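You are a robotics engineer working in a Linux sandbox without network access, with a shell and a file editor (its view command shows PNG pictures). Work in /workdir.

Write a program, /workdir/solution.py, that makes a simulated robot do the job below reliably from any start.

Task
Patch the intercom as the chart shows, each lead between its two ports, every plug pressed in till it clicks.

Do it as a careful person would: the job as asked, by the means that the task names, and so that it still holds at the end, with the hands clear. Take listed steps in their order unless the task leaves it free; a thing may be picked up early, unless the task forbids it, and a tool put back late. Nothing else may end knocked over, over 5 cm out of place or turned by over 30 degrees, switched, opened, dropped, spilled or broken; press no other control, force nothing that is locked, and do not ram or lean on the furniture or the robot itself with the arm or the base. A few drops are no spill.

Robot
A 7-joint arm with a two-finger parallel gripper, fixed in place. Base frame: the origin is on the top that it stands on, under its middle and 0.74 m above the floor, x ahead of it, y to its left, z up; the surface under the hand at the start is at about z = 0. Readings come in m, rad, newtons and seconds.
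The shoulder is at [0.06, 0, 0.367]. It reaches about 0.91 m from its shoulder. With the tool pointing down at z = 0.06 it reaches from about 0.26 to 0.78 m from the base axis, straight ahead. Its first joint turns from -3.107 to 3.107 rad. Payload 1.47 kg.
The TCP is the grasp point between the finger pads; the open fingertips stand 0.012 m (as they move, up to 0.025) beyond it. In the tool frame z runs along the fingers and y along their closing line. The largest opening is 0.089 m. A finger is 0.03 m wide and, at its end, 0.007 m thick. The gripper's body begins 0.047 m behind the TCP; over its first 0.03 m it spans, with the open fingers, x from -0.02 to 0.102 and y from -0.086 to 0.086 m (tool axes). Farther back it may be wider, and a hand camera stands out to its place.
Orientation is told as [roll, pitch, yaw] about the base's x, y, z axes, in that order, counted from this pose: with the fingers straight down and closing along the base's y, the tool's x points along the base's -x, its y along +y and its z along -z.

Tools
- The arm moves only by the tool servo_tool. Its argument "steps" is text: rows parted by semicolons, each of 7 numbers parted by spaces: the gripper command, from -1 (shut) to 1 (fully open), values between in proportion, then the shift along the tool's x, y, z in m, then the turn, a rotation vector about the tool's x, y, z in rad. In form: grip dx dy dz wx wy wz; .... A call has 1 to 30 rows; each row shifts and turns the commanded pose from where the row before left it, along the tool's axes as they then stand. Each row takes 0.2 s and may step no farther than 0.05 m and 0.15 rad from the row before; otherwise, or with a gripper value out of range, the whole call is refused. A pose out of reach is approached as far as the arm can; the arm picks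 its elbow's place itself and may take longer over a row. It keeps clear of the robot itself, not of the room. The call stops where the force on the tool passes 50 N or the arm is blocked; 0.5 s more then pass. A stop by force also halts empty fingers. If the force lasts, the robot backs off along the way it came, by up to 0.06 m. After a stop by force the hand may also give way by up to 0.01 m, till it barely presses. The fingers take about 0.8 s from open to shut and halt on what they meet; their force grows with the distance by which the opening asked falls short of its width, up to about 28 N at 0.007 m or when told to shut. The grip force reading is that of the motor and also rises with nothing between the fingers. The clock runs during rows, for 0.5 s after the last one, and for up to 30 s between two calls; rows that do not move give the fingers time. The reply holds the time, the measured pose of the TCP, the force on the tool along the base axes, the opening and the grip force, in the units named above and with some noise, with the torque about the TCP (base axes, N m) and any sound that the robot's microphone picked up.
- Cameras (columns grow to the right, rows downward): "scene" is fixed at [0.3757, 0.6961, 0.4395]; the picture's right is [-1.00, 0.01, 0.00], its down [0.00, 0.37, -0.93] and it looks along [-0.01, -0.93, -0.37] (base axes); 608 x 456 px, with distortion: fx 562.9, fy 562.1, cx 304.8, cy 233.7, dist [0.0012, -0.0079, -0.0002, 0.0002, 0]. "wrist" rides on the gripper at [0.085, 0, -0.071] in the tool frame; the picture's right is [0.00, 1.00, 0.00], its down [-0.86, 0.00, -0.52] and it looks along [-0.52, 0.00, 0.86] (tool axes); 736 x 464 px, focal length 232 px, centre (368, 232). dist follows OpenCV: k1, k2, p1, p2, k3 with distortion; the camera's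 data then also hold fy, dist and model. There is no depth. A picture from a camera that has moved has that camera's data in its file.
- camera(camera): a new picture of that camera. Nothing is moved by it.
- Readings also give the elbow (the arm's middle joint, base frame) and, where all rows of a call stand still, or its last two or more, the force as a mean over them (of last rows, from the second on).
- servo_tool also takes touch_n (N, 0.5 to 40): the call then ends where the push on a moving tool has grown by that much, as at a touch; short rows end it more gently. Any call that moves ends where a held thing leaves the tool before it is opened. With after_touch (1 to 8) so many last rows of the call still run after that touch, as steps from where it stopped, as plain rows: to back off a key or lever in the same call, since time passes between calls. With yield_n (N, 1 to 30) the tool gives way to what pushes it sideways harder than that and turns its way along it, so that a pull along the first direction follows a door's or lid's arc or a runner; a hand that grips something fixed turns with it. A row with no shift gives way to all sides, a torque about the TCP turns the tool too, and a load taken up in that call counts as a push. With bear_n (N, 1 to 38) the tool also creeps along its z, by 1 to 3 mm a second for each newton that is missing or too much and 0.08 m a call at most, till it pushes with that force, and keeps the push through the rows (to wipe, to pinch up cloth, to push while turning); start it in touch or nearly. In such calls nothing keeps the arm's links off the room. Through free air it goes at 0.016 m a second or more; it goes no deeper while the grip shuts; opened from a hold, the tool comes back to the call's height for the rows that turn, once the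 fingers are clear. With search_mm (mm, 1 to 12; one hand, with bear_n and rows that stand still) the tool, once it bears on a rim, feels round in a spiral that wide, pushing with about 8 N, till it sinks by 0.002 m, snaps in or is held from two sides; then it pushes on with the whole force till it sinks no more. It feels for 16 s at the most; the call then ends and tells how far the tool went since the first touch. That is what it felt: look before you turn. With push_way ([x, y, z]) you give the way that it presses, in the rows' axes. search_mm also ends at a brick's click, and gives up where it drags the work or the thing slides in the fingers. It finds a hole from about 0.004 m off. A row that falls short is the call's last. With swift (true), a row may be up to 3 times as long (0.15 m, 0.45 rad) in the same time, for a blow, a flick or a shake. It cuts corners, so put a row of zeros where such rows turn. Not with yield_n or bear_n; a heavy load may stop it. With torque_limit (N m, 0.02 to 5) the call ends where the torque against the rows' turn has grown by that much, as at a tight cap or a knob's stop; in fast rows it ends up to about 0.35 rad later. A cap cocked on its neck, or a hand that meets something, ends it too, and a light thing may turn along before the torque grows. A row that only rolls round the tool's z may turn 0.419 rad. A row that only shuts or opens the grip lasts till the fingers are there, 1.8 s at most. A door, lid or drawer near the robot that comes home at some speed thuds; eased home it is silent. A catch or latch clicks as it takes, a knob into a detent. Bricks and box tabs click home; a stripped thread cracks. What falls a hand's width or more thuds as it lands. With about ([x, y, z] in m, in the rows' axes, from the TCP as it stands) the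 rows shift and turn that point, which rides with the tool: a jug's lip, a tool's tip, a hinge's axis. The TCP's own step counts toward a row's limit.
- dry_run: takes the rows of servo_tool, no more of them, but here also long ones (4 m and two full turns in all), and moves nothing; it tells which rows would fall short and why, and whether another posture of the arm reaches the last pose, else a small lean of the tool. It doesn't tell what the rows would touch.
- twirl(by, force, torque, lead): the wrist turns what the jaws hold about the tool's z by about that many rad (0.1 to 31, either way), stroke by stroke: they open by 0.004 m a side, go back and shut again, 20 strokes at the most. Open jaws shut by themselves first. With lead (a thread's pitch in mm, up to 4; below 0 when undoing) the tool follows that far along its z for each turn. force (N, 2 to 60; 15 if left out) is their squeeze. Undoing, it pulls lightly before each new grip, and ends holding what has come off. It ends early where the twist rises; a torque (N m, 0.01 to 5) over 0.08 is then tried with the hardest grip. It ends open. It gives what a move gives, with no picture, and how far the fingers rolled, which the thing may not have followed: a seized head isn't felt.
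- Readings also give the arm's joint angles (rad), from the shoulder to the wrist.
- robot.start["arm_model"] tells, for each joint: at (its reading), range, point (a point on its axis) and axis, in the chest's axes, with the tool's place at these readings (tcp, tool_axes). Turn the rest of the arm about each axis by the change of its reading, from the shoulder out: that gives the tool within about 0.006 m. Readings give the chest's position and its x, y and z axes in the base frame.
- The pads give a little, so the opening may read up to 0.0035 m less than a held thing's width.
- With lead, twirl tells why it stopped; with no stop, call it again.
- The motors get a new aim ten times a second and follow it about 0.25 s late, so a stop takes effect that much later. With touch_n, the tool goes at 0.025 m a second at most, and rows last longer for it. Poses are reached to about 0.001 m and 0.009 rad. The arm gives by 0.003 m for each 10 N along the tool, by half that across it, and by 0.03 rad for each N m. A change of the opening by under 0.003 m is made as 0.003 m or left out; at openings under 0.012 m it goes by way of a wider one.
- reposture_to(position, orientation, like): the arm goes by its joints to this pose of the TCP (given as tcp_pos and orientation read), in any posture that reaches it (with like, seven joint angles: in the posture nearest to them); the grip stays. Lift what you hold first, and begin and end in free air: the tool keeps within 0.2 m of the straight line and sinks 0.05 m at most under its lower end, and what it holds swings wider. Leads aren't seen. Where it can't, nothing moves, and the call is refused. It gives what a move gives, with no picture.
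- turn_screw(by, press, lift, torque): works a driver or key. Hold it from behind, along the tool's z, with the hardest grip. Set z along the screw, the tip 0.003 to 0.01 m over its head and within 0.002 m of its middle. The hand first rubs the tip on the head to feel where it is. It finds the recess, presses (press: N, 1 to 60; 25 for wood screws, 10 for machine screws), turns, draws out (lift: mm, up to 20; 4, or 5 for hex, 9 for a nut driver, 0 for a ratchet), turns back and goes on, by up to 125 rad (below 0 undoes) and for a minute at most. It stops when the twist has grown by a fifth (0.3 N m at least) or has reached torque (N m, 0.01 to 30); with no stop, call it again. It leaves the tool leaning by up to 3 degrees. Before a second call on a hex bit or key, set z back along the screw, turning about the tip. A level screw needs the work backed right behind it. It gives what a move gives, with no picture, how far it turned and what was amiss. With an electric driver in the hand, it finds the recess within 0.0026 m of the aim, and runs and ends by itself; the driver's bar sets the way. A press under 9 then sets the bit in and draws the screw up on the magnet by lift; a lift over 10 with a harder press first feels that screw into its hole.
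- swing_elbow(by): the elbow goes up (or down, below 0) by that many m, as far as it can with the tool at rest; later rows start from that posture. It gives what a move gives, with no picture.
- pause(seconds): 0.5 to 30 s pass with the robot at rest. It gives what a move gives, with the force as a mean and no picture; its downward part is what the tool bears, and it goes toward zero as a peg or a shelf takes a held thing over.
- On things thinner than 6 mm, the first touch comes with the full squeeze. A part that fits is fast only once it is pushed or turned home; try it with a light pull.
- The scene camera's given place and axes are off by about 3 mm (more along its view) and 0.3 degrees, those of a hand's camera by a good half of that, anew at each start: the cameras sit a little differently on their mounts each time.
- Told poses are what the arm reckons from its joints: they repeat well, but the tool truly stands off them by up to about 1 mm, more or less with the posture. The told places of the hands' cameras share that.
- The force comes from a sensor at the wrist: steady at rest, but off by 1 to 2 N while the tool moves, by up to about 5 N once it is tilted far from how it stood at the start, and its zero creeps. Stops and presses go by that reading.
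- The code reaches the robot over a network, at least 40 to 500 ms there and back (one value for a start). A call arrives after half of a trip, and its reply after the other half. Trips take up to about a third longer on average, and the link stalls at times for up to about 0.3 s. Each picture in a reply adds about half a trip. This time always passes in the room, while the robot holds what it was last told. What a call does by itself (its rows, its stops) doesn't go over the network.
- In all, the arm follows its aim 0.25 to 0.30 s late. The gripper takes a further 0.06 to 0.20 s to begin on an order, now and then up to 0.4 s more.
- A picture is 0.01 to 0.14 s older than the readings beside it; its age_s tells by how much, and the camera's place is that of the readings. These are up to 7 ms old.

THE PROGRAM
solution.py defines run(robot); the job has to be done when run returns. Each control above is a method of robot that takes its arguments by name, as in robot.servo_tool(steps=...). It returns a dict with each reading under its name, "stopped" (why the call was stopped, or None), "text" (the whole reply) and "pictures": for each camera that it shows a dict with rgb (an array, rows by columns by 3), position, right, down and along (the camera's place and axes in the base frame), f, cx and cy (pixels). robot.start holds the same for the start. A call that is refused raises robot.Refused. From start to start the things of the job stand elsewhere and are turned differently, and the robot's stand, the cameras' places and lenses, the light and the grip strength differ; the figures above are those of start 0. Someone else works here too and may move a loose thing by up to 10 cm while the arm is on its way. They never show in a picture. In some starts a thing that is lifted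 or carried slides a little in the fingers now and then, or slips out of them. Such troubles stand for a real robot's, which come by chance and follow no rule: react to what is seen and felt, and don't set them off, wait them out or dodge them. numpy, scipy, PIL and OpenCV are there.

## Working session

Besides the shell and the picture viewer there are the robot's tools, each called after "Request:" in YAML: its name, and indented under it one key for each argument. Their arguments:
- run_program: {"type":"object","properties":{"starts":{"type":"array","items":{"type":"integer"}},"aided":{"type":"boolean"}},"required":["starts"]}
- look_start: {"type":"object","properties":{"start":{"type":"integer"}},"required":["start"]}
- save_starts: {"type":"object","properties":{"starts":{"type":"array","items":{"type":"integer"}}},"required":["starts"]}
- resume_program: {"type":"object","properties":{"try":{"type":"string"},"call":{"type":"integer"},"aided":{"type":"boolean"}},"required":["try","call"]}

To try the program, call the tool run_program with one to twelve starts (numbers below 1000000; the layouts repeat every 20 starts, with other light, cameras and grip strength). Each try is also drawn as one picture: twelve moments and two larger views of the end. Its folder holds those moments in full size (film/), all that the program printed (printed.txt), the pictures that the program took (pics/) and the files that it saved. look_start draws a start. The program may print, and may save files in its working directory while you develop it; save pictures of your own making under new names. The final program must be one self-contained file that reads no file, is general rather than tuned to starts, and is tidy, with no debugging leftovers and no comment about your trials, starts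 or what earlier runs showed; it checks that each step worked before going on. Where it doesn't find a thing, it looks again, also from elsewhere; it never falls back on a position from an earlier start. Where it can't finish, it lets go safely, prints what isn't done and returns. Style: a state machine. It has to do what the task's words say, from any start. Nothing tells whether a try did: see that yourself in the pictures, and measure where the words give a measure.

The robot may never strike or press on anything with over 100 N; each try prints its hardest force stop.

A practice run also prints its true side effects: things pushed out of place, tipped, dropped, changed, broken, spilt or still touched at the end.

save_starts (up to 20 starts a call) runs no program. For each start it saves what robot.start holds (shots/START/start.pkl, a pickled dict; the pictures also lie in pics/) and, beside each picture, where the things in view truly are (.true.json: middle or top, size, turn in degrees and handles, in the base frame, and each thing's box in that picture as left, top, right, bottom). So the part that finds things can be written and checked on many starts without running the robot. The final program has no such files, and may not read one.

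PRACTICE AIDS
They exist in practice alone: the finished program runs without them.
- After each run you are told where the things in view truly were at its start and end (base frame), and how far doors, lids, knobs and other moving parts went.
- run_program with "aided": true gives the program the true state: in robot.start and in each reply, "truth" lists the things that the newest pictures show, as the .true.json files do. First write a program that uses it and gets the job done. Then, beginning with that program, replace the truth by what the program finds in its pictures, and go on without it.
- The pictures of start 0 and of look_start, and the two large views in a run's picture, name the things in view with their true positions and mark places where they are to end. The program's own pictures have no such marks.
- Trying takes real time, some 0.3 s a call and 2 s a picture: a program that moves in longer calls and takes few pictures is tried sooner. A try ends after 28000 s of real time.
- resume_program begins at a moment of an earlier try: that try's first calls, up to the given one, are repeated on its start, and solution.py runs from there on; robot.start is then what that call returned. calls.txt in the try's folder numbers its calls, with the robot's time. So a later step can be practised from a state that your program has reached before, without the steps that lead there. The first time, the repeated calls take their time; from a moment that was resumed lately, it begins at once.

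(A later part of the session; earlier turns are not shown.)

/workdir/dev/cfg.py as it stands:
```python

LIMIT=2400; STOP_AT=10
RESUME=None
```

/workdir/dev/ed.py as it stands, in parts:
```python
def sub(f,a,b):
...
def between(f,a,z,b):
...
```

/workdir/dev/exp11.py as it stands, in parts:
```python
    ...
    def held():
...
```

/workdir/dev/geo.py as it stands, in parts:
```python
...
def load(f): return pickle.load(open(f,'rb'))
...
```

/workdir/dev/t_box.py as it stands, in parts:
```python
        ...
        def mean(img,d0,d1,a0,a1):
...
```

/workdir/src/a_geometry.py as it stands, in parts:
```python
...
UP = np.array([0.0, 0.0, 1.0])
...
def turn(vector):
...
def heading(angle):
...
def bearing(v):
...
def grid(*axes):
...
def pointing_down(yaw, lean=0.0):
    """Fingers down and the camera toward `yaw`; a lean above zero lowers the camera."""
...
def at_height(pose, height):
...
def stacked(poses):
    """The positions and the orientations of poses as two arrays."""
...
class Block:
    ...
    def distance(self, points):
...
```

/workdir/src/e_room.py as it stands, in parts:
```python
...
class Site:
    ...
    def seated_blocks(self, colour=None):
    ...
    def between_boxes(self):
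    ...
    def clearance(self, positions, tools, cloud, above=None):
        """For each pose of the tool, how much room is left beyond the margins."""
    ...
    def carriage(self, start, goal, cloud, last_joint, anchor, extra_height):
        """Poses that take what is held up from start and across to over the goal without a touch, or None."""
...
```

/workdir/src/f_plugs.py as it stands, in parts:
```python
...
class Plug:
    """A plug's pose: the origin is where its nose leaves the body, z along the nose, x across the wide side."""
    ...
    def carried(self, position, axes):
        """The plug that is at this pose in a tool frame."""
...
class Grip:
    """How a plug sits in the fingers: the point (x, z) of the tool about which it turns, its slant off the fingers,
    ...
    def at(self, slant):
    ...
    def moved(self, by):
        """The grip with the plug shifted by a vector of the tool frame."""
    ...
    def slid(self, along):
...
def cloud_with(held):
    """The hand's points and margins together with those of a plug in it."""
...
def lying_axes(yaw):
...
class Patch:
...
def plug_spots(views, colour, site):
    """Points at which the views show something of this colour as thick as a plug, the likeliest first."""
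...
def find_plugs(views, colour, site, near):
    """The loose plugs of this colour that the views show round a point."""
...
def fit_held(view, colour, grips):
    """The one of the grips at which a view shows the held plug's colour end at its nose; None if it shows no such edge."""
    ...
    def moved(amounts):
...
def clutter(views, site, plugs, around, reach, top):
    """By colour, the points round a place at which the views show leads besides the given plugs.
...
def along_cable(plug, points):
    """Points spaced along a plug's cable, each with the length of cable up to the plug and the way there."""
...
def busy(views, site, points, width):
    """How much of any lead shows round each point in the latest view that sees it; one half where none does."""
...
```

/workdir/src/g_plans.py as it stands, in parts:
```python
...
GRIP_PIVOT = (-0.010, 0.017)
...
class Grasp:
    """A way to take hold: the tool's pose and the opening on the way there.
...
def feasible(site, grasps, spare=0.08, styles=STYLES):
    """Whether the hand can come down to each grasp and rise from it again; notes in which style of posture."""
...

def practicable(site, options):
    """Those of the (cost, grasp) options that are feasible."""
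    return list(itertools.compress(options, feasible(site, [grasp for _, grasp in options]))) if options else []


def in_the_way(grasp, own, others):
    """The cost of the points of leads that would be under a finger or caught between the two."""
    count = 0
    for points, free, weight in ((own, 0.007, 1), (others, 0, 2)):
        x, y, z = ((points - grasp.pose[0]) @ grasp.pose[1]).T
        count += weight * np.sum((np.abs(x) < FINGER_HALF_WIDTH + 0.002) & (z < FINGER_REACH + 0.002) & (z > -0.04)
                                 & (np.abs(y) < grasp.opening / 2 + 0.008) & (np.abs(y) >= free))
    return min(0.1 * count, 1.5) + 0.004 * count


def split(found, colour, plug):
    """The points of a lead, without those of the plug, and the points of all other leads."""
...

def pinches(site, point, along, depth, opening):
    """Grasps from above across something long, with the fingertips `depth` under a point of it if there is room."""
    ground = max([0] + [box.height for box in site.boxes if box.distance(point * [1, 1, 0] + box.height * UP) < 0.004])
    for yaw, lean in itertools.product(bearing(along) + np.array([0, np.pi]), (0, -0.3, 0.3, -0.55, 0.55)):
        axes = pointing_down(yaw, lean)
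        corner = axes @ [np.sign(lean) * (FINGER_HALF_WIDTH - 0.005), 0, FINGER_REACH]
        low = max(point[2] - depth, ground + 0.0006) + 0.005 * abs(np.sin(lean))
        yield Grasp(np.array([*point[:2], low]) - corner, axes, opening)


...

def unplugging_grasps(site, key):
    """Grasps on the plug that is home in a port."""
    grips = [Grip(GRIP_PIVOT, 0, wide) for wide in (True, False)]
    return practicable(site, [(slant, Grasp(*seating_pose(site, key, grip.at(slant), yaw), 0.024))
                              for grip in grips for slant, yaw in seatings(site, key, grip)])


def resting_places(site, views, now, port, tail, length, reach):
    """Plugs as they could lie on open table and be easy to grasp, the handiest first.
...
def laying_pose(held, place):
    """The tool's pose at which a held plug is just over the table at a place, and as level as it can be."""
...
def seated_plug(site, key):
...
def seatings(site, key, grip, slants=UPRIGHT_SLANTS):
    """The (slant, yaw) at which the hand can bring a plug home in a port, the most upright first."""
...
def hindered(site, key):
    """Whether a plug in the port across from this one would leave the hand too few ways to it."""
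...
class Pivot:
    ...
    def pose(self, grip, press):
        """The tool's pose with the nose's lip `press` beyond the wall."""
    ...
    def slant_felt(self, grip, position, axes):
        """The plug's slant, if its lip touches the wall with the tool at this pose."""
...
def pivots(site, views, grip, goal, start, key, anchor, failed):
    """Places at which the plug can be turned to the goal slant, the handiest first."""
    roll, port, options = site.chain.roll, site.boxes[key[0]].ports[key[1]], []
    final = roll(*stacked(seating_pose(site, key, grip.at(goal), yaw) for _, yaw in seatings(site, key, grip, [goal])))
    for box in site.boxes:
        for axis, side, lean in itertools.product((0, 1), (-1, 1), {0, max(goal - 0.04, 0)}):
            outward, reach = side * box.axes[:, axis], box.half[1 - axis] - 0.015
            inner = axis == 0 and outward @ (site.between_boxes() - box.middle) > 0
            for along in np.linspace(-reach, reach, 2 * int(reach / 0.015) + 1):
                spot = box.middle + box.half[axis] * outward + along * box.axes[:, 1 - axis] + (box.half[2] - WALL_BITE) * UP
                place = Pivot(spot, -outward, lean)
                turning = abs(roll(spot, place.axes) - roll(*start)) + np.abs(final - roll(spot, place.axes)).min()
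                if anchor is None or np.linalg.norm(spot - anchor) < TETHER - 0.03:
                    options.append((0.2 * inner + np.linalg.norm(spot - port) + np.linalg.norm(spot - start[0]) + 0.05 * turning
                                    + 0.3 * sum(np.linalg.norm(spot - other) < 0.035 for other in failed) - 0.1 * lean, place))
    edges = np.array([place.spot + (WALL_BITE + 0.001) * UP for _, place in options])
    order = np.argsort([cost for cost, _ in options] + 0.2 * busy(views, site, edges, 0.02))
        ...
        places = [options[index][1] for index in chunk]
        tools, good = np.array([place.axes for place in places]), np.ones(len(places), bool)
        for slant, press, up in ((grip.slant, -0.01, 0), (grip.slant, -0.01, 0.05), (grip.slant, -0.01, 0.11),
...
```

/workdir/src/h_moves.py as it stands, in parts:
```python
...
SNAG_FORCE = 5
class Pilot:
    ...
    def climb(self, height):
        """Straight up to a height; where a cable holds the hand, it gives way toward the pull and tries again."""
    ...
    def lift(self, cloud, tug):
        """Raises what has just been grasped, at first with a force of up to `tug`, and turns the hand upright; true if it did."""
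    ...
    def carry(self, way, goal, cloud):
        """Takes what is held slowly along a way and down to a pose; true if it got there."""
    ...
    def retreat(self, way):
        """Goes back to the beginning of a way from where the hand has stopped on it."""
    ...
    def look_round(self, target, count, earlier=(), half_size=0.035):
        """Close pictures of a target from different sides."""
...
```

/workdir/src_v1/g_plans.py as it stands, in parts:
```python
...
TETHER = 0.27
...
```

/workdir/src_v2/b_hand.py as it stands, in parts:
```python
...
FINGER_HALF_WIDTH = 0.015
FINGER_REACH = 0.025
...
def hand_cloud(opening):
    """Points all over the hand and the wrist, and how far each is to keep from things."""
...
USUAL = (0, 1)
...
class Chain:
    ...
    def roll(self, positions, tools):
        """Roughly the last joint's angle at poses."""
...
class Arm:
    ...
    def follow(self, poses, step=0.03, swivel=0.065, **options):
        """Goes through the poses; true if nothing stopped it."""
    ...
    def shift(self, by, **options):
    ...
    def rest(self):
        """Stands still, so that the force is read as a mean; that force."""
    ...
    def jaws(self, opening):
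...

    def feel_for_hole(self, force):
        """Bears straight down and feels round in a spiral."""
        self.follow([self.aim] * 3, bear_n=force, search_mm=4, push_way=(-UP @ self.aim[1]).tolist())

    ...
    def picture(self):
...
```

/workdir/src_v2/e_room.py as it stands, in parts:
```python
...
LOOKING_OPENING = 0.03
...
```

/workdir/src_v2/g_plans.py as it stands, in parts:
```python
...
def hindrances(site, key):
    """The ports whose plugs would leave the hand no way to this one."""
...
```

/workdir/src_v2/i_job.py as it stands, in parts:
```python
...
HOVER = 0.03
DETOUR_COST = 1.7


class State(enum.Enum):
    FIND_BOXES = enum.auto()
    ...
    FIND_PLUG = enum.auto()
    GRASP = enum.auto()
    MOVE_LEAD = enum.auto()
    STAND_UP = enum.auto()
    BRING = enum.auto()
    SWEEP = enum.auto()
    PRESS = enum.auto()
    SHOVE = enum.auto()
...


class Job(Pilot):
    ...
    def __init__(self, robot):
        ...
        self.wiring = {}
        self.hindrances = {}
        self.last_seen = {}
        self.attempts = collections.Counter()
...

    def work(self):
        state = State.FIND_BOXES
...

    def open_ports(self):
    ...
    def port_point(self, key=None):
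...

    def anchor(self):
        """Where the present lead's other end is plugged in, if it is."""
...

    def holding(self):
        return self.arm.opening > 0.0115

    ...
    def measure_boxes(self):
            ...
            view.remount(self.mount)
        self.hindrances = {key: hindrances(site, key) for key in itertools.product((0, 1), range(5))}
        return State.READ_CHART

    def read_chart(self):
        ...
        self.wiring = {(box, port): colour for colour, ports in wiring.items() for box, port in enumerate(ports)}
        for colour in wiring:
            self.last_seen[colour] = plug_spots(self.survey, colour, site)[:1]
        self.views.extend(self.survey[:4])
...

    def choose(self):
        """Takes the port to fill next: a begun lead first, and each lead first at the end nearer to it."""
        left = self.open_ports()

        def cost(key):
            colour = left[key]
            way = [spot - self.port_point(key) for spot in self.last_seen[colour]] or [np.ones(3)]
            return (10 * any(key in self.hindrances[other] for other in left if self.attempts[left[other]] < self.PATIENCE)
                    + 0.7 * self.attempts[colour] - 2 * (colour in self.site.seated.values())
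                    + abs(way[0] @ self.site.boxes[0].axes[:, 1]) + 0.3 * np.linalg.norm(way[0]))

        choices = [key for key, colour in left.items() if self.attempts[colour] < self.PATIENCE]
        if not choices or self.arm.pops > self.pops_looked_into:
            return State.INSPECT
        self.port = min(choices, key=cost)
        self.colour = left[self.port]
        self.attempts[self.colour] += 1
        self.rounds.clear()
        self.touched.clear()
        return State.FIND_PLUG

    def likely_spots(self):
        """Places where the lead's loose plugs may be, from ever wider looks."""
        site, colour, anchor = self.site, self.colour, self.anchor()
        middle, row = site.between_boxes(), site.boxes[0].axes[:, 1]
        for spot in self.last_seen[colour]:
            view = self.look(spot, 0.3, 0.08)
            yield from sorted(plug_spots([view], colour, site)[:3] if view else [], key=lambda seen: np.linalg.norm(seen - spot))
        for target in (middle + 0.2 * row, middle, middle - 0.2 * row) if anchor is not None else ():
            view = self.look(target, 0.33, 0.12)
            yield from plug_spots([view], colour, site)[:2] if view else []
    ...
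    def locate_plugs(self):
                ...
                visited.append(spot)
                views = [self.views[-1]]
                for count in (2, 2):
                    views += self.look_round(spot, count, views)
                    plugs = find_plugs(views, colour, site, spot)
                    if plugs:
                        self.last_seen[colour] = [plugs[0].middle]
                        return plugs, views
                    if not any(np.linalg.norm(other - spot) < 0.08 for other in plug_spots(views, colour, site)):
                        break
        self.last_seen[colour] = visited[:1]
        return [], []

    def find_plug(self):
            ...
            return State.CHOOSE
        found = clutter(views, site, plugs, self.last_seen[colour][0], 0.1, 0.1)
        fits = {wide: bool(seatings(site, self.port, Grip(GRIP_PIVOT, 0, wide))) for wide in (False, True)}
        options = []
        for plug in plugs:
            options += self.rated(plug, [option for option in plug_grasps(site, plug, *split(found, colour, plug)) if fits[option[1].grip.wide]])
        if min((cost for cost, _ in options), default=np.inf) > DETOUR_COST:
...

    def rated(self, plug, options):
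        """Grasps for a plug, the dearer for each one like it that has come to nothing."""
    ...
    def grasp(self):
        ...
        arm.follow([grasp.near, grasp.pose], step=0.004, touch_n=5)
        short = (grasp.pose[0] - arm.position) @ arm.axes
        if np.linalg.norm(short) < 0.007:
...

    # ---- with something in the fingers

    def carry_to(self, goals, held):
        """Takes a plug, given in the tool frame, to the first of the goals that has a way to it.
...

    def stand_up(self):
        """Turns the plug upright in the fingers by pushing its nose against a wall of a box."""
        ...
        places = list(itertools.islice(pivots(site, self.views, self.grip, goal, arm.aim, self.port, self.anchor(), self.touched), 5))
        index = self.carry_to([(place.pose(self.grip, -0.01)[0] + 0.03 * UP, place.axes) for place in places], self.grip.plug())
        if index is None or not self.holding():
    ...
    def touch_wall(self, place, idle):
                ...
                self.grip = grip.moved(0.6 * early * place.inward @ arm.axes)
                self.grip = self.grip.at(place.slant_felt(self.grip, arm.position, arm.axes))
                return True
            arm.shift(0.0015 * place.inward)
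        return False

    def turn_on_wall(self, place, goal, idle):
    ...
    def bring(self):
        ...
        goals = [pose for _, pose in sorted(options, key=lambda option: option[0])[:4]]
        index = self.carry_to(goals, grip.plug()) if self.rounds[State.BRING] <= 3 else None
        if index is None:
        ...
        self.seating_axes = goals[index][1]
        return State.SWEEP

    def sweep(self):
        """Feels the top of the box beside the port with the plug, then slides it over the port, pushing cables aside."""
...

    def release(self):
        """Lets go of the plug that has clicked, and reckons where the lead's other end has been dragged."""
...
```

View /workdir/dev/v.png

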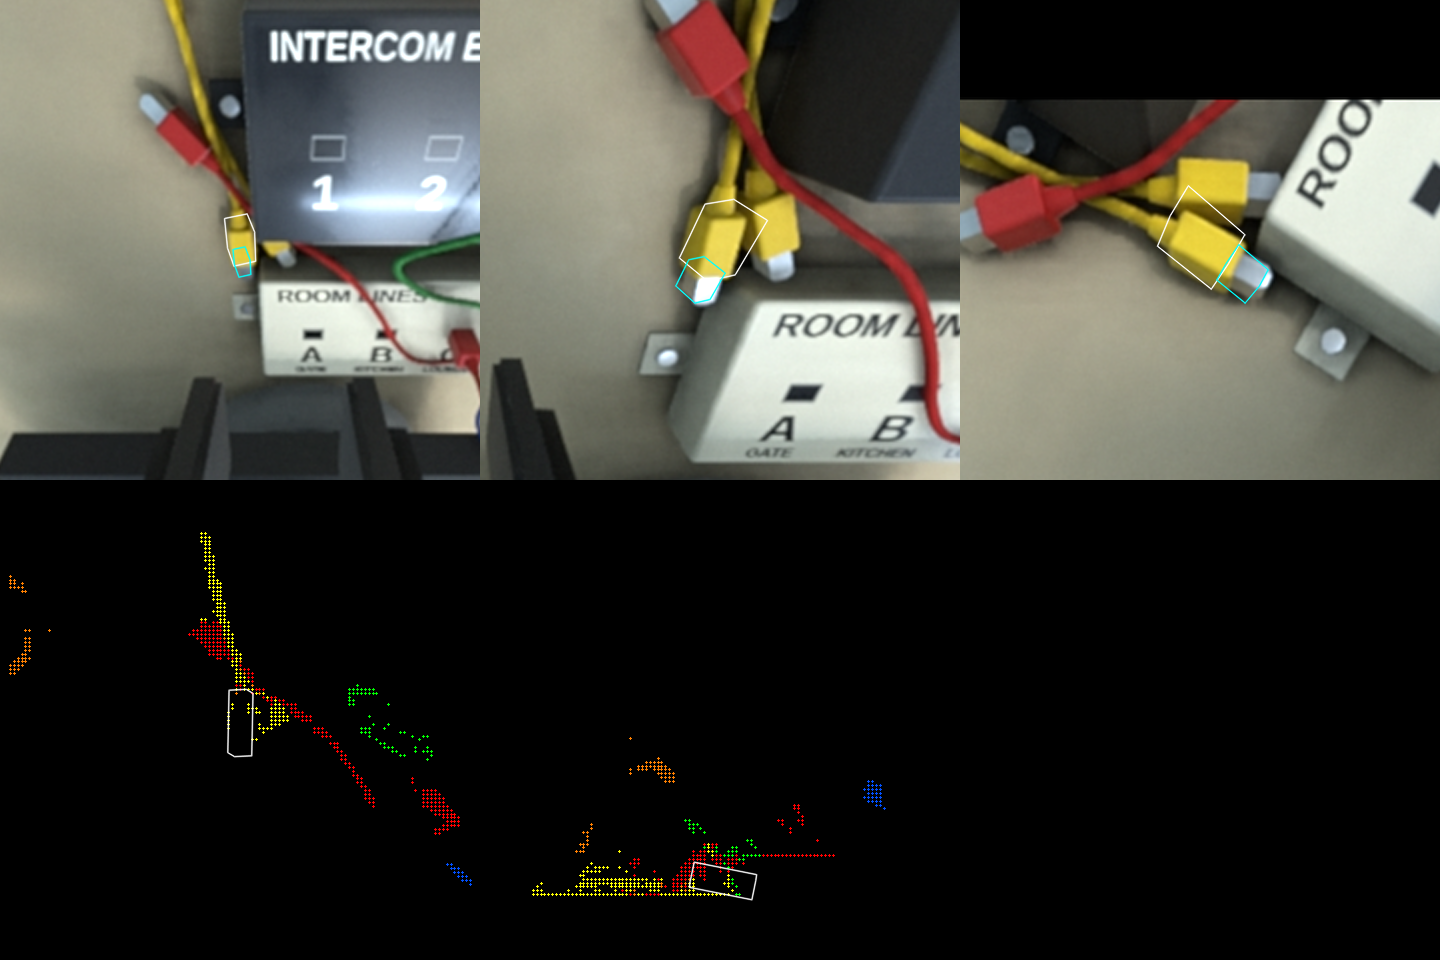

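```bash
cd /workdir/dev; cat > /tmp/e4.py <<'E'
import sys; sys.path.insert(0,'/workdir/dev')
from ed import *
between('g_plans.py','def practicable','def in_the_way','''def practicable(site, options):
    """The cheapest of the (cost, grasp) options that are feasible."""
    options, found = sorted(options, key=lambda option: option[0]), []
    for first in range(0, len(options), 100):
        if len(found) < 60:
            chunk = options[first:first + 100]
            found += itertools.compress(chunk, feasible(site, [grasp for _, grasp in chunk]))
    return found


''')
between('g_plans.py','def pinches','def unplugging_grasps','''def pinches(site, point, along, depth, opening, manners):
    """Grasps from above across something long, with the fingertips `depth` under a point of it if there is room.

    A manner is the hand's lean along that thing, its skew and its tilt to the side; each grasp comes with a cost."""
    ground = max([0] + [box.height for box in site.boxes if box.distance(point * [1, 1, 0] + box.height * UP) < 0.004])
    for yaw, (lean, skew, tilt) in itertools.product(bearing(along) + np.array([0, np.pi]), manners):
        axes = pointing_down(yaw + skew, lean) @ turn([tilt, 0, 0])
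        corner = axes @ [np.sign(lean) * (FINGER_HALF_WIDTH - 0.005), 0, FINGER_REACH]
        floor = ground + 0.0006 + abs(axes[2, 1]) * (opening / 2 + 0.007)
        grasp = Grasp(np.array([*point[:2], max(point[2] - depth, floor) + 0.005 * abs(np.sin(lean))]) - corner, axes, opening)
        yield 1 + axes[2, 2] + 0.5 * abs(skew) + abs(tilt) + 0.05 * abs(site.chain.roll(*grasp.pose)), grasp


def shifting_grasps(site, colour, plug, found):
    """Grasps on a plug, or else on its cable, that serve to move it; each with its cost."""
    own, others = split(found, colour, plug)
    leans, options = (0, -0.3, 0.3, -0.55, 0.55), []
    for dearer, depth, opening in ((0, 0.006, 0.03), (0.25, 0.006, 0.024), (0.3, 0.0015, 0.027)) if abs(plug.nose[2]) < 0.9 else ():
        options += [(cost + dearer, grasp) for cost, grasp in pinches(site, plug.middle, plug.nose, depth, opening, grid(leans, [0], (0, -0.3, 0.3)))]
    manners = np.vstack([grid(leans, [0], [0]), grid((-0.55, 0.55), (-0.6, 0.6), [0])])
    for point, length, way in along_cable(plug, own):
        piece, aloft = own[np.linalg.norm(own - point, axis=1) < 0.011], bool(point[2] > 0.02)
        if len(piece) > 5 and 0.01 < length < 0.21 and all(block.distance(point) > 0.05 for block in site.seated_blocks(colour)):
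            spread, ways = np.linalg.eigh(np.cov(piece.T))
            along = ways[:, 2] * np.copysign(1, ways[:, 2] @ way)
            for cost, grasp in pinches(site, piece.mean(0), along, 0.007 + 0.004 * aloft, 0.018 + 0.008 * aloft, manners):
                if spread[2] > 2.5 * spread[1] and abs(along @ grasp.pose[1][:, 2]) < 0.72:
                    grasp.toward, grasp.trailing = along, length
                    options.append((cost + 0.8 + 9 * abs(length - 0.02), grasp))
    return practicable(site, [(cost + in_the_way(grasp, own, others), grasp) for cost, grasp in options])


''')
# ---------------- job
sub('i_job.py','''    GRASP = enum.auto()
''','''    UNPLUG = enum.auto()
    GRASP = enum.auto()
    DEEPEN = enum.auto()
''')
sub('i_job.py','''    SWEEP = enum.auto()
''','''    FEEL_LID = enum.auto()
    SWEEP = enum.auto()
''')
sub('i_job.py','DETOUR_COST = 1.7\n','DETOUR_COST = 1.7\nSUNK = 0.0055\nUNPLUGGING_FORCE = 16\n')
between('i_job.py','        self.hindrances = {}\n','    def work','''        self.hindered = set()
        self.one_way = set()
        self.last_seen = {}
        self.attempts = collections.Counter()
        self.tried = collections.defaultdict(list)
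        self.snags = collections.Counter()
        self.unplugged = collections.Counter()
        self.pops_looked_into = 0
        self.colour = self.port = self.grasps = self.taken = self.grip = self.load = None
        self.seating_axes = self.sweep_way = self.lid_view = None
        self.touched = []
        self.rounds = collections.Counter()
        self.mishaps = collections.Counter()

''')
between('i_job.py','    def anchor(self):','    def holding','''    def other_end(self):
        """The port in which the present lead's other plug is home, if it is."""
        return next((key for key, colour in self.site.seated.items() if colour == self.colour), None)

    def anchor(self):
        return None if self.other_end() is None else self.port_point(self.other_end())

''')
sub('i_job.py','''        self.hindrances = {key: hindrances(site, key) for key in itertools.product((0, 1), range(5))}
''','')
sub('i_job.py','''        for colour in wiring:
''','''        self.hindered = {key for key in self.wiring if hindered(site, key)}
        self.one_way = {key for key in self.wiring if not seatings(site, key, Grip(GRIP_PIVOT, 0, False))}
        for colour in wiring:
''')
between('i_job.py','    def choose(self):','    def likely_spots','''    def choose(self):
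        """Takes the port to fill next.

        A begun lead is finished first. A lead waits for those that lie between it and the boxes, and for those whose
        ports it would hinder. It begins at an awkward port if it has one, else at the port nearer to it."""
        site = self.site
        left = {key: colour for key, colour in self.open_ports().items() if self.attempts[colour] < self.PATIENCE}
        if not left or self.arm.pops > self.pops_looked_into:
            return State.INSPECT
        middle, row = site.between_boxes(), site.boxes[0].axes[:, 1]
        aside = {colour: next(((spot - middle) @ row for spot in self.last_seen[colour]), 0.6) for colour in left.values()}

        def lead_cost(colour):
            hinders = any(left.get((1 - box, index)) == colour != left.get((box, index), colour) for box, index in self.hindered)
            behind = any(0 < other / aside[colour] < 1 for other in aside.values())
            return 10 * hinders + behind + abs(aside[colour]) + 4 * (self.attempts[colour] // 4) - 3 * (colour in site.seated.values())

        def port_cost(key):
            way = (self.last_seen[self.colour] or [middle])[0] - self.port_point(key)
            return abs(way @ row) + 0.3 * np.linalg.norm(way) - (key in self.hindered) - (key in self.one_way)

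        self.colour = min(aside, key=lead_cost)
        self.port = min((key for key in left if left[key] == self.colour), key=port_cost)
        self.attempts[self.colour] += 1
        for record in (self.rounds, self.mishaps, self.touched):
            record.clear()
        stuck = self.attempts[self.colour] % 4 == 0 and self.other_end() is not None and self.unplugged[self.colour] < 3
        return State.UNPLUG if stuck else State.FIND_PLUG

''')
between('i_job.py','''                views = [self.views[-1]]''','''        self.last_seen[colour] = visited[:1]''','''                views = [self.views[-1]]
                for count in (2, 1, 1):
                    views += self.look_round(spot, count, views)
                    for first in range(max(len(views) - 1, 1)):
                        plugs = find_plugs(views[first:], colour, site, spot)
                        if plugs:
                            self.last_seen[colour] = [plugs[0].middle]
                            return plugs, views[first:]
                    if not any(np.linalg.norm(other - spot) < 0.08 for other in plug_spots(views[-3:], colour, site)):
                        break
''')
sub('i_job.py','''        found = clutter(views, site, plugs, self.last_seen[colour][0], 0.1, 0.1)
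''','''        found = clutter(views, site, plugs, plugs[0].middle, 0.1, 0.1)
        choices = [plug for plug in plugs if np.linalg.norm(plug.tip - self.port_point() + 0.007 * UP) < 0.009] or plugs
''')
sub('i_job.py','''        for plug in plugs:
            options += self.rated(plug, [option''','''        for plug in choices:
            options += self.rated(plug, [option''')
sub('i_job.py','''            for plug in plugs:
                options += self.rated(plug, [(cost + DETOUR''','''            found = clutter(views, site, plugs, plugs[0].middle, 0.17, 0.2)
            for plug in choices:
                options += self.rated(plug, [(cost + DETOUR''')
sub('i_job.py','''    def rated(self''','''    def unplug(self):
        """Pulls out the first plug of a lead whose second one cannot be got at, to draw the lead clear and begin anew."""
        site, key = self.site, self.other_end()
        self.unplugged[self.colour] += 1
        self.grasps = [grasp for _, grasp in self.rated(seated_plug(site, key), unplugging_grasps(site, key))]
        if not self.grasps:
            return State.FIND_PLUG
        del site.seated[key]
        self.last_seen[self.colour] = [self.port_point(key)]
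        return State.GRASP

    def rated(self''')
between('i_job.py','''        short = (grasp.pose[0]''','''    # ---- with something''','''        short, self.taken = (grasp.pose[0] - arm.position) @ arm.axes, grasp
        if np.linalg.norm(short) < 0.007:
            calm = arm.jaws(0)
            self.load = Plug((grasp.plug.origin - arm.position) @ arm.axes, arm.axes.T @ grasp.plug.axes)
            if grasp.grip is not None and calm and np.linalg.norm(short) < 0.003 and self.holding():
                self.grip = Grip(grasp.grip.pivot + short[::2], grasp.grip.slant, arm.opening > 0.015)
                if grasp.flat is not None and arm.opening < 0.0225:
                    return State.DEEPEN
                if self.by_faces():
                    return State.STAND_UP if self.lift_load() else State.PUT_DOWN
            if calm and self.holding() and arm.opening < 0.0225 and np.linalg.norm(self.load.middle) < 0.05:
                return State.MOVE_LEAD
            if grasp.toward is not None and 0.001 < arm.opening < 0.0105:
                self.load = Plug(np.array([0, 0, FINGER_REACH - 0.008]), arm.axes.T @ lying_axes(bearing(grasp.toward)))
                return State.MOVE_LEAD
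            arm.jaws(grasp.opening)
        arm.follow([grasp.near, grasp.hover], touch_n=SNAG_FORCE)
        arm.jaws(LOOKING_OPENING)
        return State.CHOOSE

    def by_faces(self):
        return 0.0125 < self.arm.opening < 0.017

    def lift_load(self):
        upright = self.taken.plug.nose[2] < -0.9 and self.taken.toward is None
        return self.lift(cloud_with(self.load), UNPLUGGING_FORCE if upright else SNAG_FORCE)

    def deepen(self):
        """Turns a plug that was taken off its edge flat, and pushes it further into the fingers against the table."""
        arm, (position, axes) = self.arm, self.taken.flat
        if arm.follow([(position + 0.012 * UP, axes)], touch_n=SNAG_FORCE):
            arm.follow([(position, axes)], step=0.002, touch_n=5)
            arm.bear_down(36)
        self.grip = Grip(GRIP_PIVOT, self.grip.slant, arm.opening > 0.015).moved((position - arm.position)[2] * UP @ axes)
        self.load = self.grip.plug()
        if arm.position[2] - position[2] > 0.004 or not self.by_faces():
            return State.MOVE_LEAD
        return State.STAND_UP if self.lift_load() else State.PUT_DOWN

    def move_lead(self):
        """Takes a plug that cannot be stood up as it is held, or its cable, to open table."""
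        self.lift_load()
        self.lay(self.load, self.taken.trailing, 0.3 if self.rounds[State.UNPLUG] else 0.16)
        return State.FIND_PLUG if self.rounds[State.MOVE_LEAD] + self.rounds[State.UNPLUG] < 2 else State.CHOOSE

''')
between('i_job.py','    def carry_to(self','    def stand_up','''    def way_to(self, goals, cloud, extra_height=0.0):
        """The number of the first goal to which what is held can be carried, and the way; higher after a snag."""
        arm, anchor = self.arm, self.anchor()
        for tether in [None] if anchor is None else [anchor + 0.04 * UP, None]:
            for index, goal in enumerate(goals):
                way = self.site.carriage(arm.aim, goal, cloud, arm.angles[6], tether, extra_height + 0.04 * (self.snags[self.colour] % 3))
                if way is not None:
                    return index, way
        return None, None

    def carry_to(self, goals):
        """Takes the held plug to one of the goals, going back and trying anew where its lead catches; that goal's number or None."""
        cloud = cloud_with(self.grip.plug())
        for _ in range(2):
            index, way = self.way_to(goals, cloud)
            if way is None or self.carry(way, goals[index], cloud):
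                return index
            if not self.holding():
                break
            self.snags[self.colour] += 1
            self.retreat(way)
        return None

    def lay(self, held, trailing=0.0, draw=0.16):
        """Lays down what the fingers hold, given as a plug in the tool frame, and lets go of it.

        A pinched cable's plug is `trailing` far off; a lead with no end plugged in is drawn along by `draw`."""
        arm, site, anchor, cloud = self.arm, self.site, self.anchor(), cloud_with(held)
        now, slack = held.carried(arm.position, arm.axes), max(TETHER - 0.7 * trailing, 0.17)
        cable = ((now.middle - 0.12 * now.nose) * [1, 1, 0], draw, 1) if anchor is None else (anchor, slack, slack + 0.01)
        poses = (laying_pose(held, place) for place in resting_places(site, self.views, now, self.port_point(), *cable))
        poses = itertools.islice((pose for pose in poses if feasible(site, [Grasp(*pose, LOOKING_OPENING)], styles=[USUAL])[0]), 5)
        goals = [at_height(pose, pose[0][2] + 0.01) for pose in poses]
        index, way = self.way_to(goals, cloud, 0.6 * trailing)
        if way is not None and not self.carry(way, goals[index], cloud):
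            self.snags[self.colour] += 1
        if arm.opening > 0.001:
            drops = np.arange(0.002, 0.4, 0.002)
            free = site.clearance(*stacked((arm.aim[0] - drop * UP, arm.aim[1]) for drop in drops), cloud) > -0.001
            arm.shift(-0.002 * np.argmin(free) * UP, step=0.004, touch_n=3)
        self.last_seen[self.colour] = [held.carried(arm.position, arm.axes).middle]
        self.let_go()

    def let_go(self):
        arm = self.arm
        arm.jaws(max(arm.opening + 0.008, 0.022))
        self.climb(arm.aim[0][2] + 0.06)
        arm.jaws(LOOKING_OPENING)

''')
sub('i_job.py','for place in places], self.grip.plug())','for place in places])')
sub('i_job.py','self.carry_to(goals, grip.plug())','self.carry_to(goals)')
sub('i_job.py','''            self.grip = self.grip.at(place.slant_felt(self.grip, arm.position, arm.axes))

    def tip_at''','''            self.grip = self.grip.at(place.slant_felt(self.grip, arm.position, arm.axes))
            if slant - 0.01 < self.grip.slant < goal + 0.06:
                break

    def tip_at''')
between('i_job.py','''        return State.SWEEP

    def sweep''','    def release','''        return State.FEEL_LID

    def room_along(self, way, reach):
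        """Whether the hand has room with the plug's tip on the lid, that far along a way from the port."""
        return self.site.clearance(*stacked([self.tip_at(self.port_point() + reach * way)]), hand_cloud(0.016))[0] > -0.002

    def feel_lid(self):
        """Sets the plug on the lid beside the port, where no cable shows, and so learns how it sits in the fingers."""
        arm, site, port = self.arm, self.site, self.port_point()
        hover = self.tip_at(port + HOVER * UP)
        arm.follow([at_height(arm.aim, hover[0][2]), hover], step=0.01)
        if not self.holding() or self.rounds[State.FEEL_LID] > 12 or self.rounds[State.PRESS] > 4 or self.mishaps["missed"] > 2:
            return State.PUT_DOWN
        view = self.lid_view = self.picture()
        ways = np.array([heading(site.boxes[self.port[0]].pose[2] + angle) for angle in np.arange(8) * np.pi / 4])
        costs = [0.3 * sum(np.linalg.norm(port - 0.016 * way - spot) < 0.014 for spot in self.touched[-3:])
                 + 9 * (not self.room_along(way, -0.016)) + 0.2 * (not self.room_along(way, 0.02)) for way in ways]
        self.sweep_way = ways[np.argmin(busy([view], site, port - 0.016 * ways, 0.018) + costs)]
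        start = port - 0.016 * self.sweep_way
        self.touched.append(start)
        if arm.follow([self.tip_at(start + HOVER * UP), self.tip_at(start + 0.012 * UP)], step=0.005, touch_n=4):
            arm.follow([self.tip_at(start - 0.014 * UP)], step=0.002, touch_n=3)
        slide = (arm.position + arm.axes @ self.grip.plug().tip - port)[2]
        self.grip = self.grip.slid(slide)
        if slide > 0.003:
            return State.FEEL_LID
        if self.mishaps["missed"]:
            seen = fit_held(view, self.colour, [self.grip.at(self.grip.slant + change) for change in np.arange(-0.6, 0.61, 0.02)])
            if seen is not None and abs(seen.slant - self.grip.slant) > 0.14:
                self.grip = seen
                return State.STAND_UP
        return State.SWEEP

    def sweep(self):
        """Slides the plug over the lid to its port; where a cable lies near, it first pushes that well away."""
        arm, port, way = self.arm, self.port_point(), self.sweep_way
        crowded = busy([self.lid_view], self.site, port[None], 0.014)[0] > 0
        reach = next((reach for reach in (0.028, 0.02, 0.012) if self.room_along(way, reach)), 0)
        arm.follow([self.tip_at(port - 0.016 * way + 0.0002 * UP)] * 2)
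        if crowded or self.mishaps["jammed"]:
            arm.follow([self.tip_at(port + reach * way + 0.0002 * UP)], step=0.004, touch_n=4)
            self.mishaps["crowded"] += crowded
            if crowded and self.mishaps["crowded"] < 3:
                return State.FEEL_LID
        return State.PRESS if arm.follow([self.tip_at(port + 0.0002 * UP)], step=0.004, touch_n=4) else State.FEEL_LID

    def press(self):
        """Sinks the nose into the port and pushes, giving way sideways, till it clicks."""
        arm, mouth = self.arm, self.tip_at(self.port_point())
        idle, clicks = arm.rest(), arm.clicks
        arm.follow([at_height(mouth, mouth[0][2] - 0.016)], step=0.002, touch_n=7)
        if mouth[0][2] - arm.position[2] < SUNK:
            arm.bear_down(12, search_mm=4)
        if arm.clicks == clicks and (mouth[0][2] - arm.position[2] < SUNK or not self.holding()):
            self.mishaps["missed"] += 1
            return State.FEEL_LID
        for _ in range(20):
            force = arm.force - idle
            if arm.clicks > clicks or mouth[0][2] - arm.position[2] > 0.0155 or force[2] > 34:
                break
            down = 0.0015 if np.linalg.norm(force[:2]) < 4 else 0.0003
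            arm.follow([(arm.aim[0] + np.clip(0.0006 * force, -0.002, 0.002) * [1, 1, 0] - down * UP, arm.aim[1])] * 3)
        if arm.clicks > clicks:
            return State.RELEASE
        self.mishaps["jammed"] += 1
        return State.SHOVE if self.mishaps["jammed"] % 2 == 0 else State.FEEL_LID

    def shove(self):
        """Lets go of a plug that stands in its port but slips in the fingers, and pushes it home by its shoulders."""
        arm, port, axes = self.arm, self.port_point(), self.seating_axes
        clicks, tips = arm.clicks, axes @ [-0.011, 0, FINGER_REACH]
        arm.follow([(arm.position, arm.aim[1])] * 2)
        arm.jaws(0.024)
        arm.follow([(port + 0.04 * UP - tips, axes)], step=0.005)
        arm.jaws(0.009)
        arm.follow([(port + 0.012 * UP - tips, axes)], step=0.001, touch_n=34)
        if arm.clicks > clicks:
            return State.RELEASE
        arm.follow([(port + 0.04 * UP - tips, axes)], step=0.005)
        arm.jaws(0.026)
        self.grip = Grip(GRIP_PIVOT, self.grip.slant, self.grip.wide)
        arm.follow([self.tip_at(port - 0.008 * UP)], step=0.004, touch_n=5)
        arm.jaws(0)
        return State.FEEL_LID

''')
sub('b_hand.py','''    def feel_for_hole(self, force):
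        """Bears straight down and feels round in a spiral."""
        self.follow([self.aim] * 3, bear_n=force, search_mm=4, push_way=(-UP @ self.aim[1]).tolist())''','''    def bear_down(self, force, **options):
        """Creeps straight down till it pushes with a force."""
        self.follow([self.aim] * (3 if options else 10), bear_n=force, push_way=(-UP @ self.aim[1]).tolist(), **options)''')
E
python3 /tmp/e4.py; python3 t_x.py 2>&1 | sed 's/np.float64//g; s/array//g'
```

```text
018_start1 (80, 81, 82) [0.444 0.108 0.01 ] 0.98 0.1 []
     shift 5.3 6.2 23 [(2.61, (0.18), ([0.26, 0.11, 0.06])), (2.66, (0.18), ([0.26, 0.11, 0.06])), (3.03, (0.18), ([0.27, 0.11, 0.06]))]
018_start1 (86, 87, 88) [0.445 0.108 0.013] 0.95 0.0 []
     shift 4.7 5.6 24 [(1.89, (0.09), ([0.34, 0.12, 0.08])), (1.89, (0.09), ([0.34, 0.12, 0.08])), (2.15, (0.09), ([0.33, 0.11, 0.08]))]
018_start9 (44, 45, 46) [0.263 0.046 0.013] 0.93 0.0 []
     shift 3.6 4.5 21 [(1.61, 0.0, ([0.26, 0.05, 0.04])), (1.71, 0.0, ([0.26, 0.05, 0.04])), (1.87, 0.0, ([0.26, 0.05, 0.03]))]
018_start4 (17, 18, 19) [0.157 0.018 0.007] 0.0 0.0 []
     shift 3.4 3.8 9 [(1.14, (0.05), ([ 0.22, -0.02,  0.03])), (1.14, (0.05), ([ 0.22, -0.02,  0.03])), (1.67, (0.02), ([ 0.2 , -0.  ,  0.03]))]
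018_start4 (50, 51, 52) [ 0.215 -0.357  0.01 ] 0.06 0.0 []
     shift 3.6 3.9 13 [(0.68, 0.0, ([ 0.21, -0.36,  0.03])), (0.73, 0.0, ([ 0.21, -0.36,  0.04])), (0.75, 0.0, ([ 0.21, -0.36,  0.03]))]
```

```bash
cd /workdir; ls; ls src dev; wc -l src/*.py; cat dev/dbg.py; cat dev/mk.sh dev/build.sh
```

```text
dev
pics
runs
shots
solution.py
src
src_v1
src_v2
start0
dev:
boxes.pkl
build.sh
cfg.py
col.py
common.py
dbg.py
ed.py
exp10.py
exp11.py
exp12.py
exp3.py
exp4.py
exp5.py
exp6.py
exp7.py
exp8.py
exp9.py
geo.py
handov.py
kin0.py
layouts.pkl
lg.py
lib0.py
m1.py
m2.py
m3.py
mk.sh
mont.py
mosaic.py
scene_0.png
scene_12.png
scene_18.png
scene_6.png
seg.py
sheet.py
sites.pkl
solution_dbg_018.py
t_box.py
t_box2.py
t_c.py
t_cal.py
t_ch2.py
t_chart.py
t_chart0.py
t_cl.py
t_col.py
t_fit.py
t_fm.py
t_fm2.py
t_held.py
t_ih.py
t_ih2.py
t_ik.py
t_lay.py
t_look.py
t_map.py
t_ov.py
t_pl.py
t_plan.py
t_plate.py
t_pm.py
t_pv.py
t_route.py
t_rt.py
t_se.py
t_se2.py
t_se3.py
t_st.py
t_st2.py
t_sw.py
t_v.py
t_x.py
tr.py
v.png
v2.png
wrist_0.png
wrist_12.png
wrist_18.png
wrist_6.png

src:
a_geometry.py
b_hand.py
c_view.py
d_site.py
e_room.py
f_plugs.py
g_plans.py
h_moves.py
i_job.py
   124 src/a_geometry.py
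   203 src/b_hand.py
    75 src/c_view.py
   218 src/d_site.py
   197 src/e_room.py
   290 src/f_plugs.py
   246 src/g_plans.py
   110 src/h_moves.py
   551 src/i_job.py
  2014 total


# ---- dev hooks
import pickle,time,traceback
np.set_printoptions(precision=3,suppress=True,linewidth=200)
LOG=open('log.txt','w',buffering=1)
G={'n':0,'truth':[],'calls':0,'state':''}
def log(*a): print(*a,file=LOG)
def tplugs(col):
    out=[]
    for t in G['truth'] or []:
        if t['name']==col+' plug':
            y=np.radians(t['yaw']-90); ti=np.radians(t['tilt'])
            for s in (1,-1):
                n=s*np.sin(ti)*heading(y)-np.cos(ti)*UP
                out.append((np.array(t['centre'])+0.0105*n,n))
    return out
class Spy:
    def __init__(s,r): s.r=r; s.start=r.start; s.Refused=r.Refused
    def __getattr__(s,name):
        def f(**k):
            G['calls']+=1
            try: r=getattr(s.r,name)(**k)
            except s.r.Refused as e: log('      REFUSED',name,str(e)[:200]); raise
            if name=='camera': G['pic']=r; G['truth']=r.get('truth')
            elif name!='dry_run':
                o={a:b for a,b in k.items() if a in('touch_n','bear_n','search_mm')}
                log(f"      #{G['calls']} {name[:6]} t{r['time']:.0f} n{k.get('steps','').count(';')+1}",o or '',np.array(r['tcp_pos']),'F',np.round(r['wrist_force'],1),'w',r['gripper_width'],'J',round(r['joint angles'][2],1),round(r['joint angles'][4],1),round(r['joint angles'][6],1),(r['stopped'] or '')[:110],r.get('heard') or '')
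                if r.get('heard'): G.setdefault('heard',[]).append(str(r['heard'])[:5])
            return r
        return f
_pic=Pilot.picture
def pic(self):
    v=_pic(self); r=G['pic']; d=dict(r['pictures']['wrist']); d['read']={k:x for k,x in self.arm.reply.items() if k not in('pictures','truth')}
    d.update(truth=r.get('truth'),mount=self.mount,white=self.white,boxes=[b.pose for b in self.site.boxes],chart=self.site.chart,seated=dict(self.site.seated),colour=self.colour)
    name=f"{G['n']:03d}_{G['state']}_{self.colour}"; pickle.dump(d,open(name+'.pkl','wb')); G['n']+=1; log('      pic',name); return v
Pilot.picture=pic
_fp=find_plugs
def find_plugs(views,colour,site,near):
    P=_fp(views,colour,site,near); T=tplugs(colour)
    if not P: log('   no plug near',near,'truth',[(o.round(3),n.round(2)) for o,n in T[::2]])
    for p in P:
        e=''
        if T: o,n=min(T,key=lambda t:np.linalg.norm(t[0]-p.origin)+.02*np.linalg.norm(t[1]-p.nose)); e=f"err {((p.origin-o)*1000).round(1)} {np.degrees(np.arccos(np.clip(n@p.nose,-1,1))):.0f}deg"
        log('   plug',p.middle,'nose',p.nose.round(2),'x.up',round(p.axes[2,0],2),e,np.round(p.info[0],1),np.round(p.info[1],1))
    return P
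_fp_held=fit_held
def fit_held(view,colour,grips):
    g=_fp_held(view,colour,grips); T=tplugs(colour); e=''; grip=grips[len(grips)//2]
    if T:
        pl=grip.plug().carried(view.tcp,view.tool)
        o,n=min(T,key=lambda t:np.linalg.norm(t[0]-pl.origin)+.05*np.linalg.norm(t[1]-pl.nose)); o=(o-view.tcp)@view.tool; n=n@view.tool
        e=f"true pv {((o-.019*n+.003*np.array([n[2],0,-n[0]]))*1000).round(1)} sl {np.arctan2(n[0],n[2]):.2f} tiperr {((grip.plug().tip-o-.014*n)*1000).round(1)}"
    log('   held',(grip.pivot*1000).round(1),round(grip.slant,2),'seen',None if g is None else f'{(g.pivot*1000).round(1)} {g.slant:.2f}',e); return g
_ss=shift_seen
def shift_seen(*a):
    r=_ss(*a); log('   shift',None if r is None else (r*1000).round(1)); return r
_pg=plug_grasps
def plug_grasps(*a):
    r=_pg(*a); b=sorted(r,key=lambda o:o[0])[:2]; log('   grasps',len(r),[(round(float(c),2),g.grip.slant,g.opening,g.grip.wide,g.style) for c,g in b]); return r
_sg=shifting_grasps
def shifting_grasps(*a):
    r=_sg(*a); b=sorted(r,key=lambda o:o[0])[:2]; log('   shifting',len(r),[(round(float(c),2),g.toward is None) for c,g in b]); return r
_rt=Site.carriage
def rt(self,start,goal,*a,**k):
    r=_rt(self,start,goal,*a,**k)
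    if r is None: log('      no route',start[0],goal[0],round(float(yaw_of(goal[1])),2))
    return r
Site.carriage=rt
_sw=Site.swing
def sw(self,start,goal,style):
    r=_sw(self,start,goal,style)
    if r is None: log('      no route (swing)',start,goal[0],round(float(yaw_of(goal[1])),2))
    return r
Site.swing=sw
_tw=Job.turn_on_wall
def tw(self,place,goal,idle):
    log('   wall',place.spot,'grip',(self.grip.pivot*1000).round(1),round(self.grip.slant,2),'goal',goal); _tw(self,place,goal,idle); log('   turned',round(self.grip.slant,2))
Job.turn_on_wall=tw
SHORT=dict(FIND_BOXES='B',MEASURE_BOXES='M',READ_CHART='C',CHOOSE='',FIND_PLUG='f',GRASP='g',MOVE_LEAD='m',STAND_UP='s',BRING='b',PRESS='p',SWEEP='w',SHOVE='V',RELEASE='R',PUT_DOWN='d',INSPECT='I')
def work(self):
    state=State.FIND_BOXES; trace=''; t0=time.time()
    if RESUME is not None:
        d=pickle.loads(bytes.fromhex(RESUME)); state=State[d.pop('state')]; s=d.pop('site'); self.arm.grip=d.pop('jaw')
        self.site.boxes=[Box(p,n) for p,n in zip(s[0],('room','exchange'))]; self.site.chart,self.site.seated=s[1:]
        g=d.pop('grip'); self.grip=g and Grip(*g); self.__dict__.update(d)
    try:
      while state is not State.DONE:
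        self.visits[state]+=1; self.rounds[state]+=1; G['state']=state.name.lower()
        log(f"== {state.name} {self.colour} {self.port} call {G['calls']} t {self.arm.reply['time']:.0f} real {time.time()-t0:.0f}")
        d={k:getattr(self,k) for k in('mount','white','wiring','hindrances','last_seen','attempts','colour','port','seating_axes')}
        d.update(state=state.name,jaw=self.arm.grip,site=([b.pose for b in self.site.boxes],self.site.chart,dict(self.site.seated)),grip=self.grip and (self.grip.pivot,self.grip.slant,self.grip.wide))
        pickle.dump(d,open(f"state_{G['calls']:04d}.st",'wb'))
        if state is State.FIND_PLUG: trace+=' '+self.colour[0].upper()+str(self.port[0])+':'
        trace+=SHORT.get(state.name,'?')
        if time.time()-t0>LIMIT or len(self.site.seated)>=STOP_AT and state is State.CHOOSE and STOP_AT<10: break
        state=getattr(self,state.name.lower())()
    except Exception: print(traceback.format_exc()[-900:])
    print(trace,'| seated',len(self.site.seated),f"t {self.arm.reply['time']:.0f} real {time.time()-t0:.0f}",collections.Counter(G.get('heard',[])))
Job.work=work
_run=run
def run(robot): Job(Spy(robot)).work()
#!/bin/sh
# mk.sh LIMIT STOP_AT [state file]
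cd /workdir; { echo; echo "LIMIT=${1:-3000}; STOP_AT=${2:-10}"; if [ -n "$3" ]; then python3 -c "print('RESUME=%r'%open('$3','rb').read().hex())"; else echo "RESUME=None"; fi; } > dev/cfg.py
sh dev/build.sh dev/cfg.py dev/dbg.py
#!/bin/sh
cat /workdir/src/[a-y]_*.py "$@" > /workdir/solution.py && python3 -c "import ast;ast.parse(open('/workdir/solution.py').read())"
```

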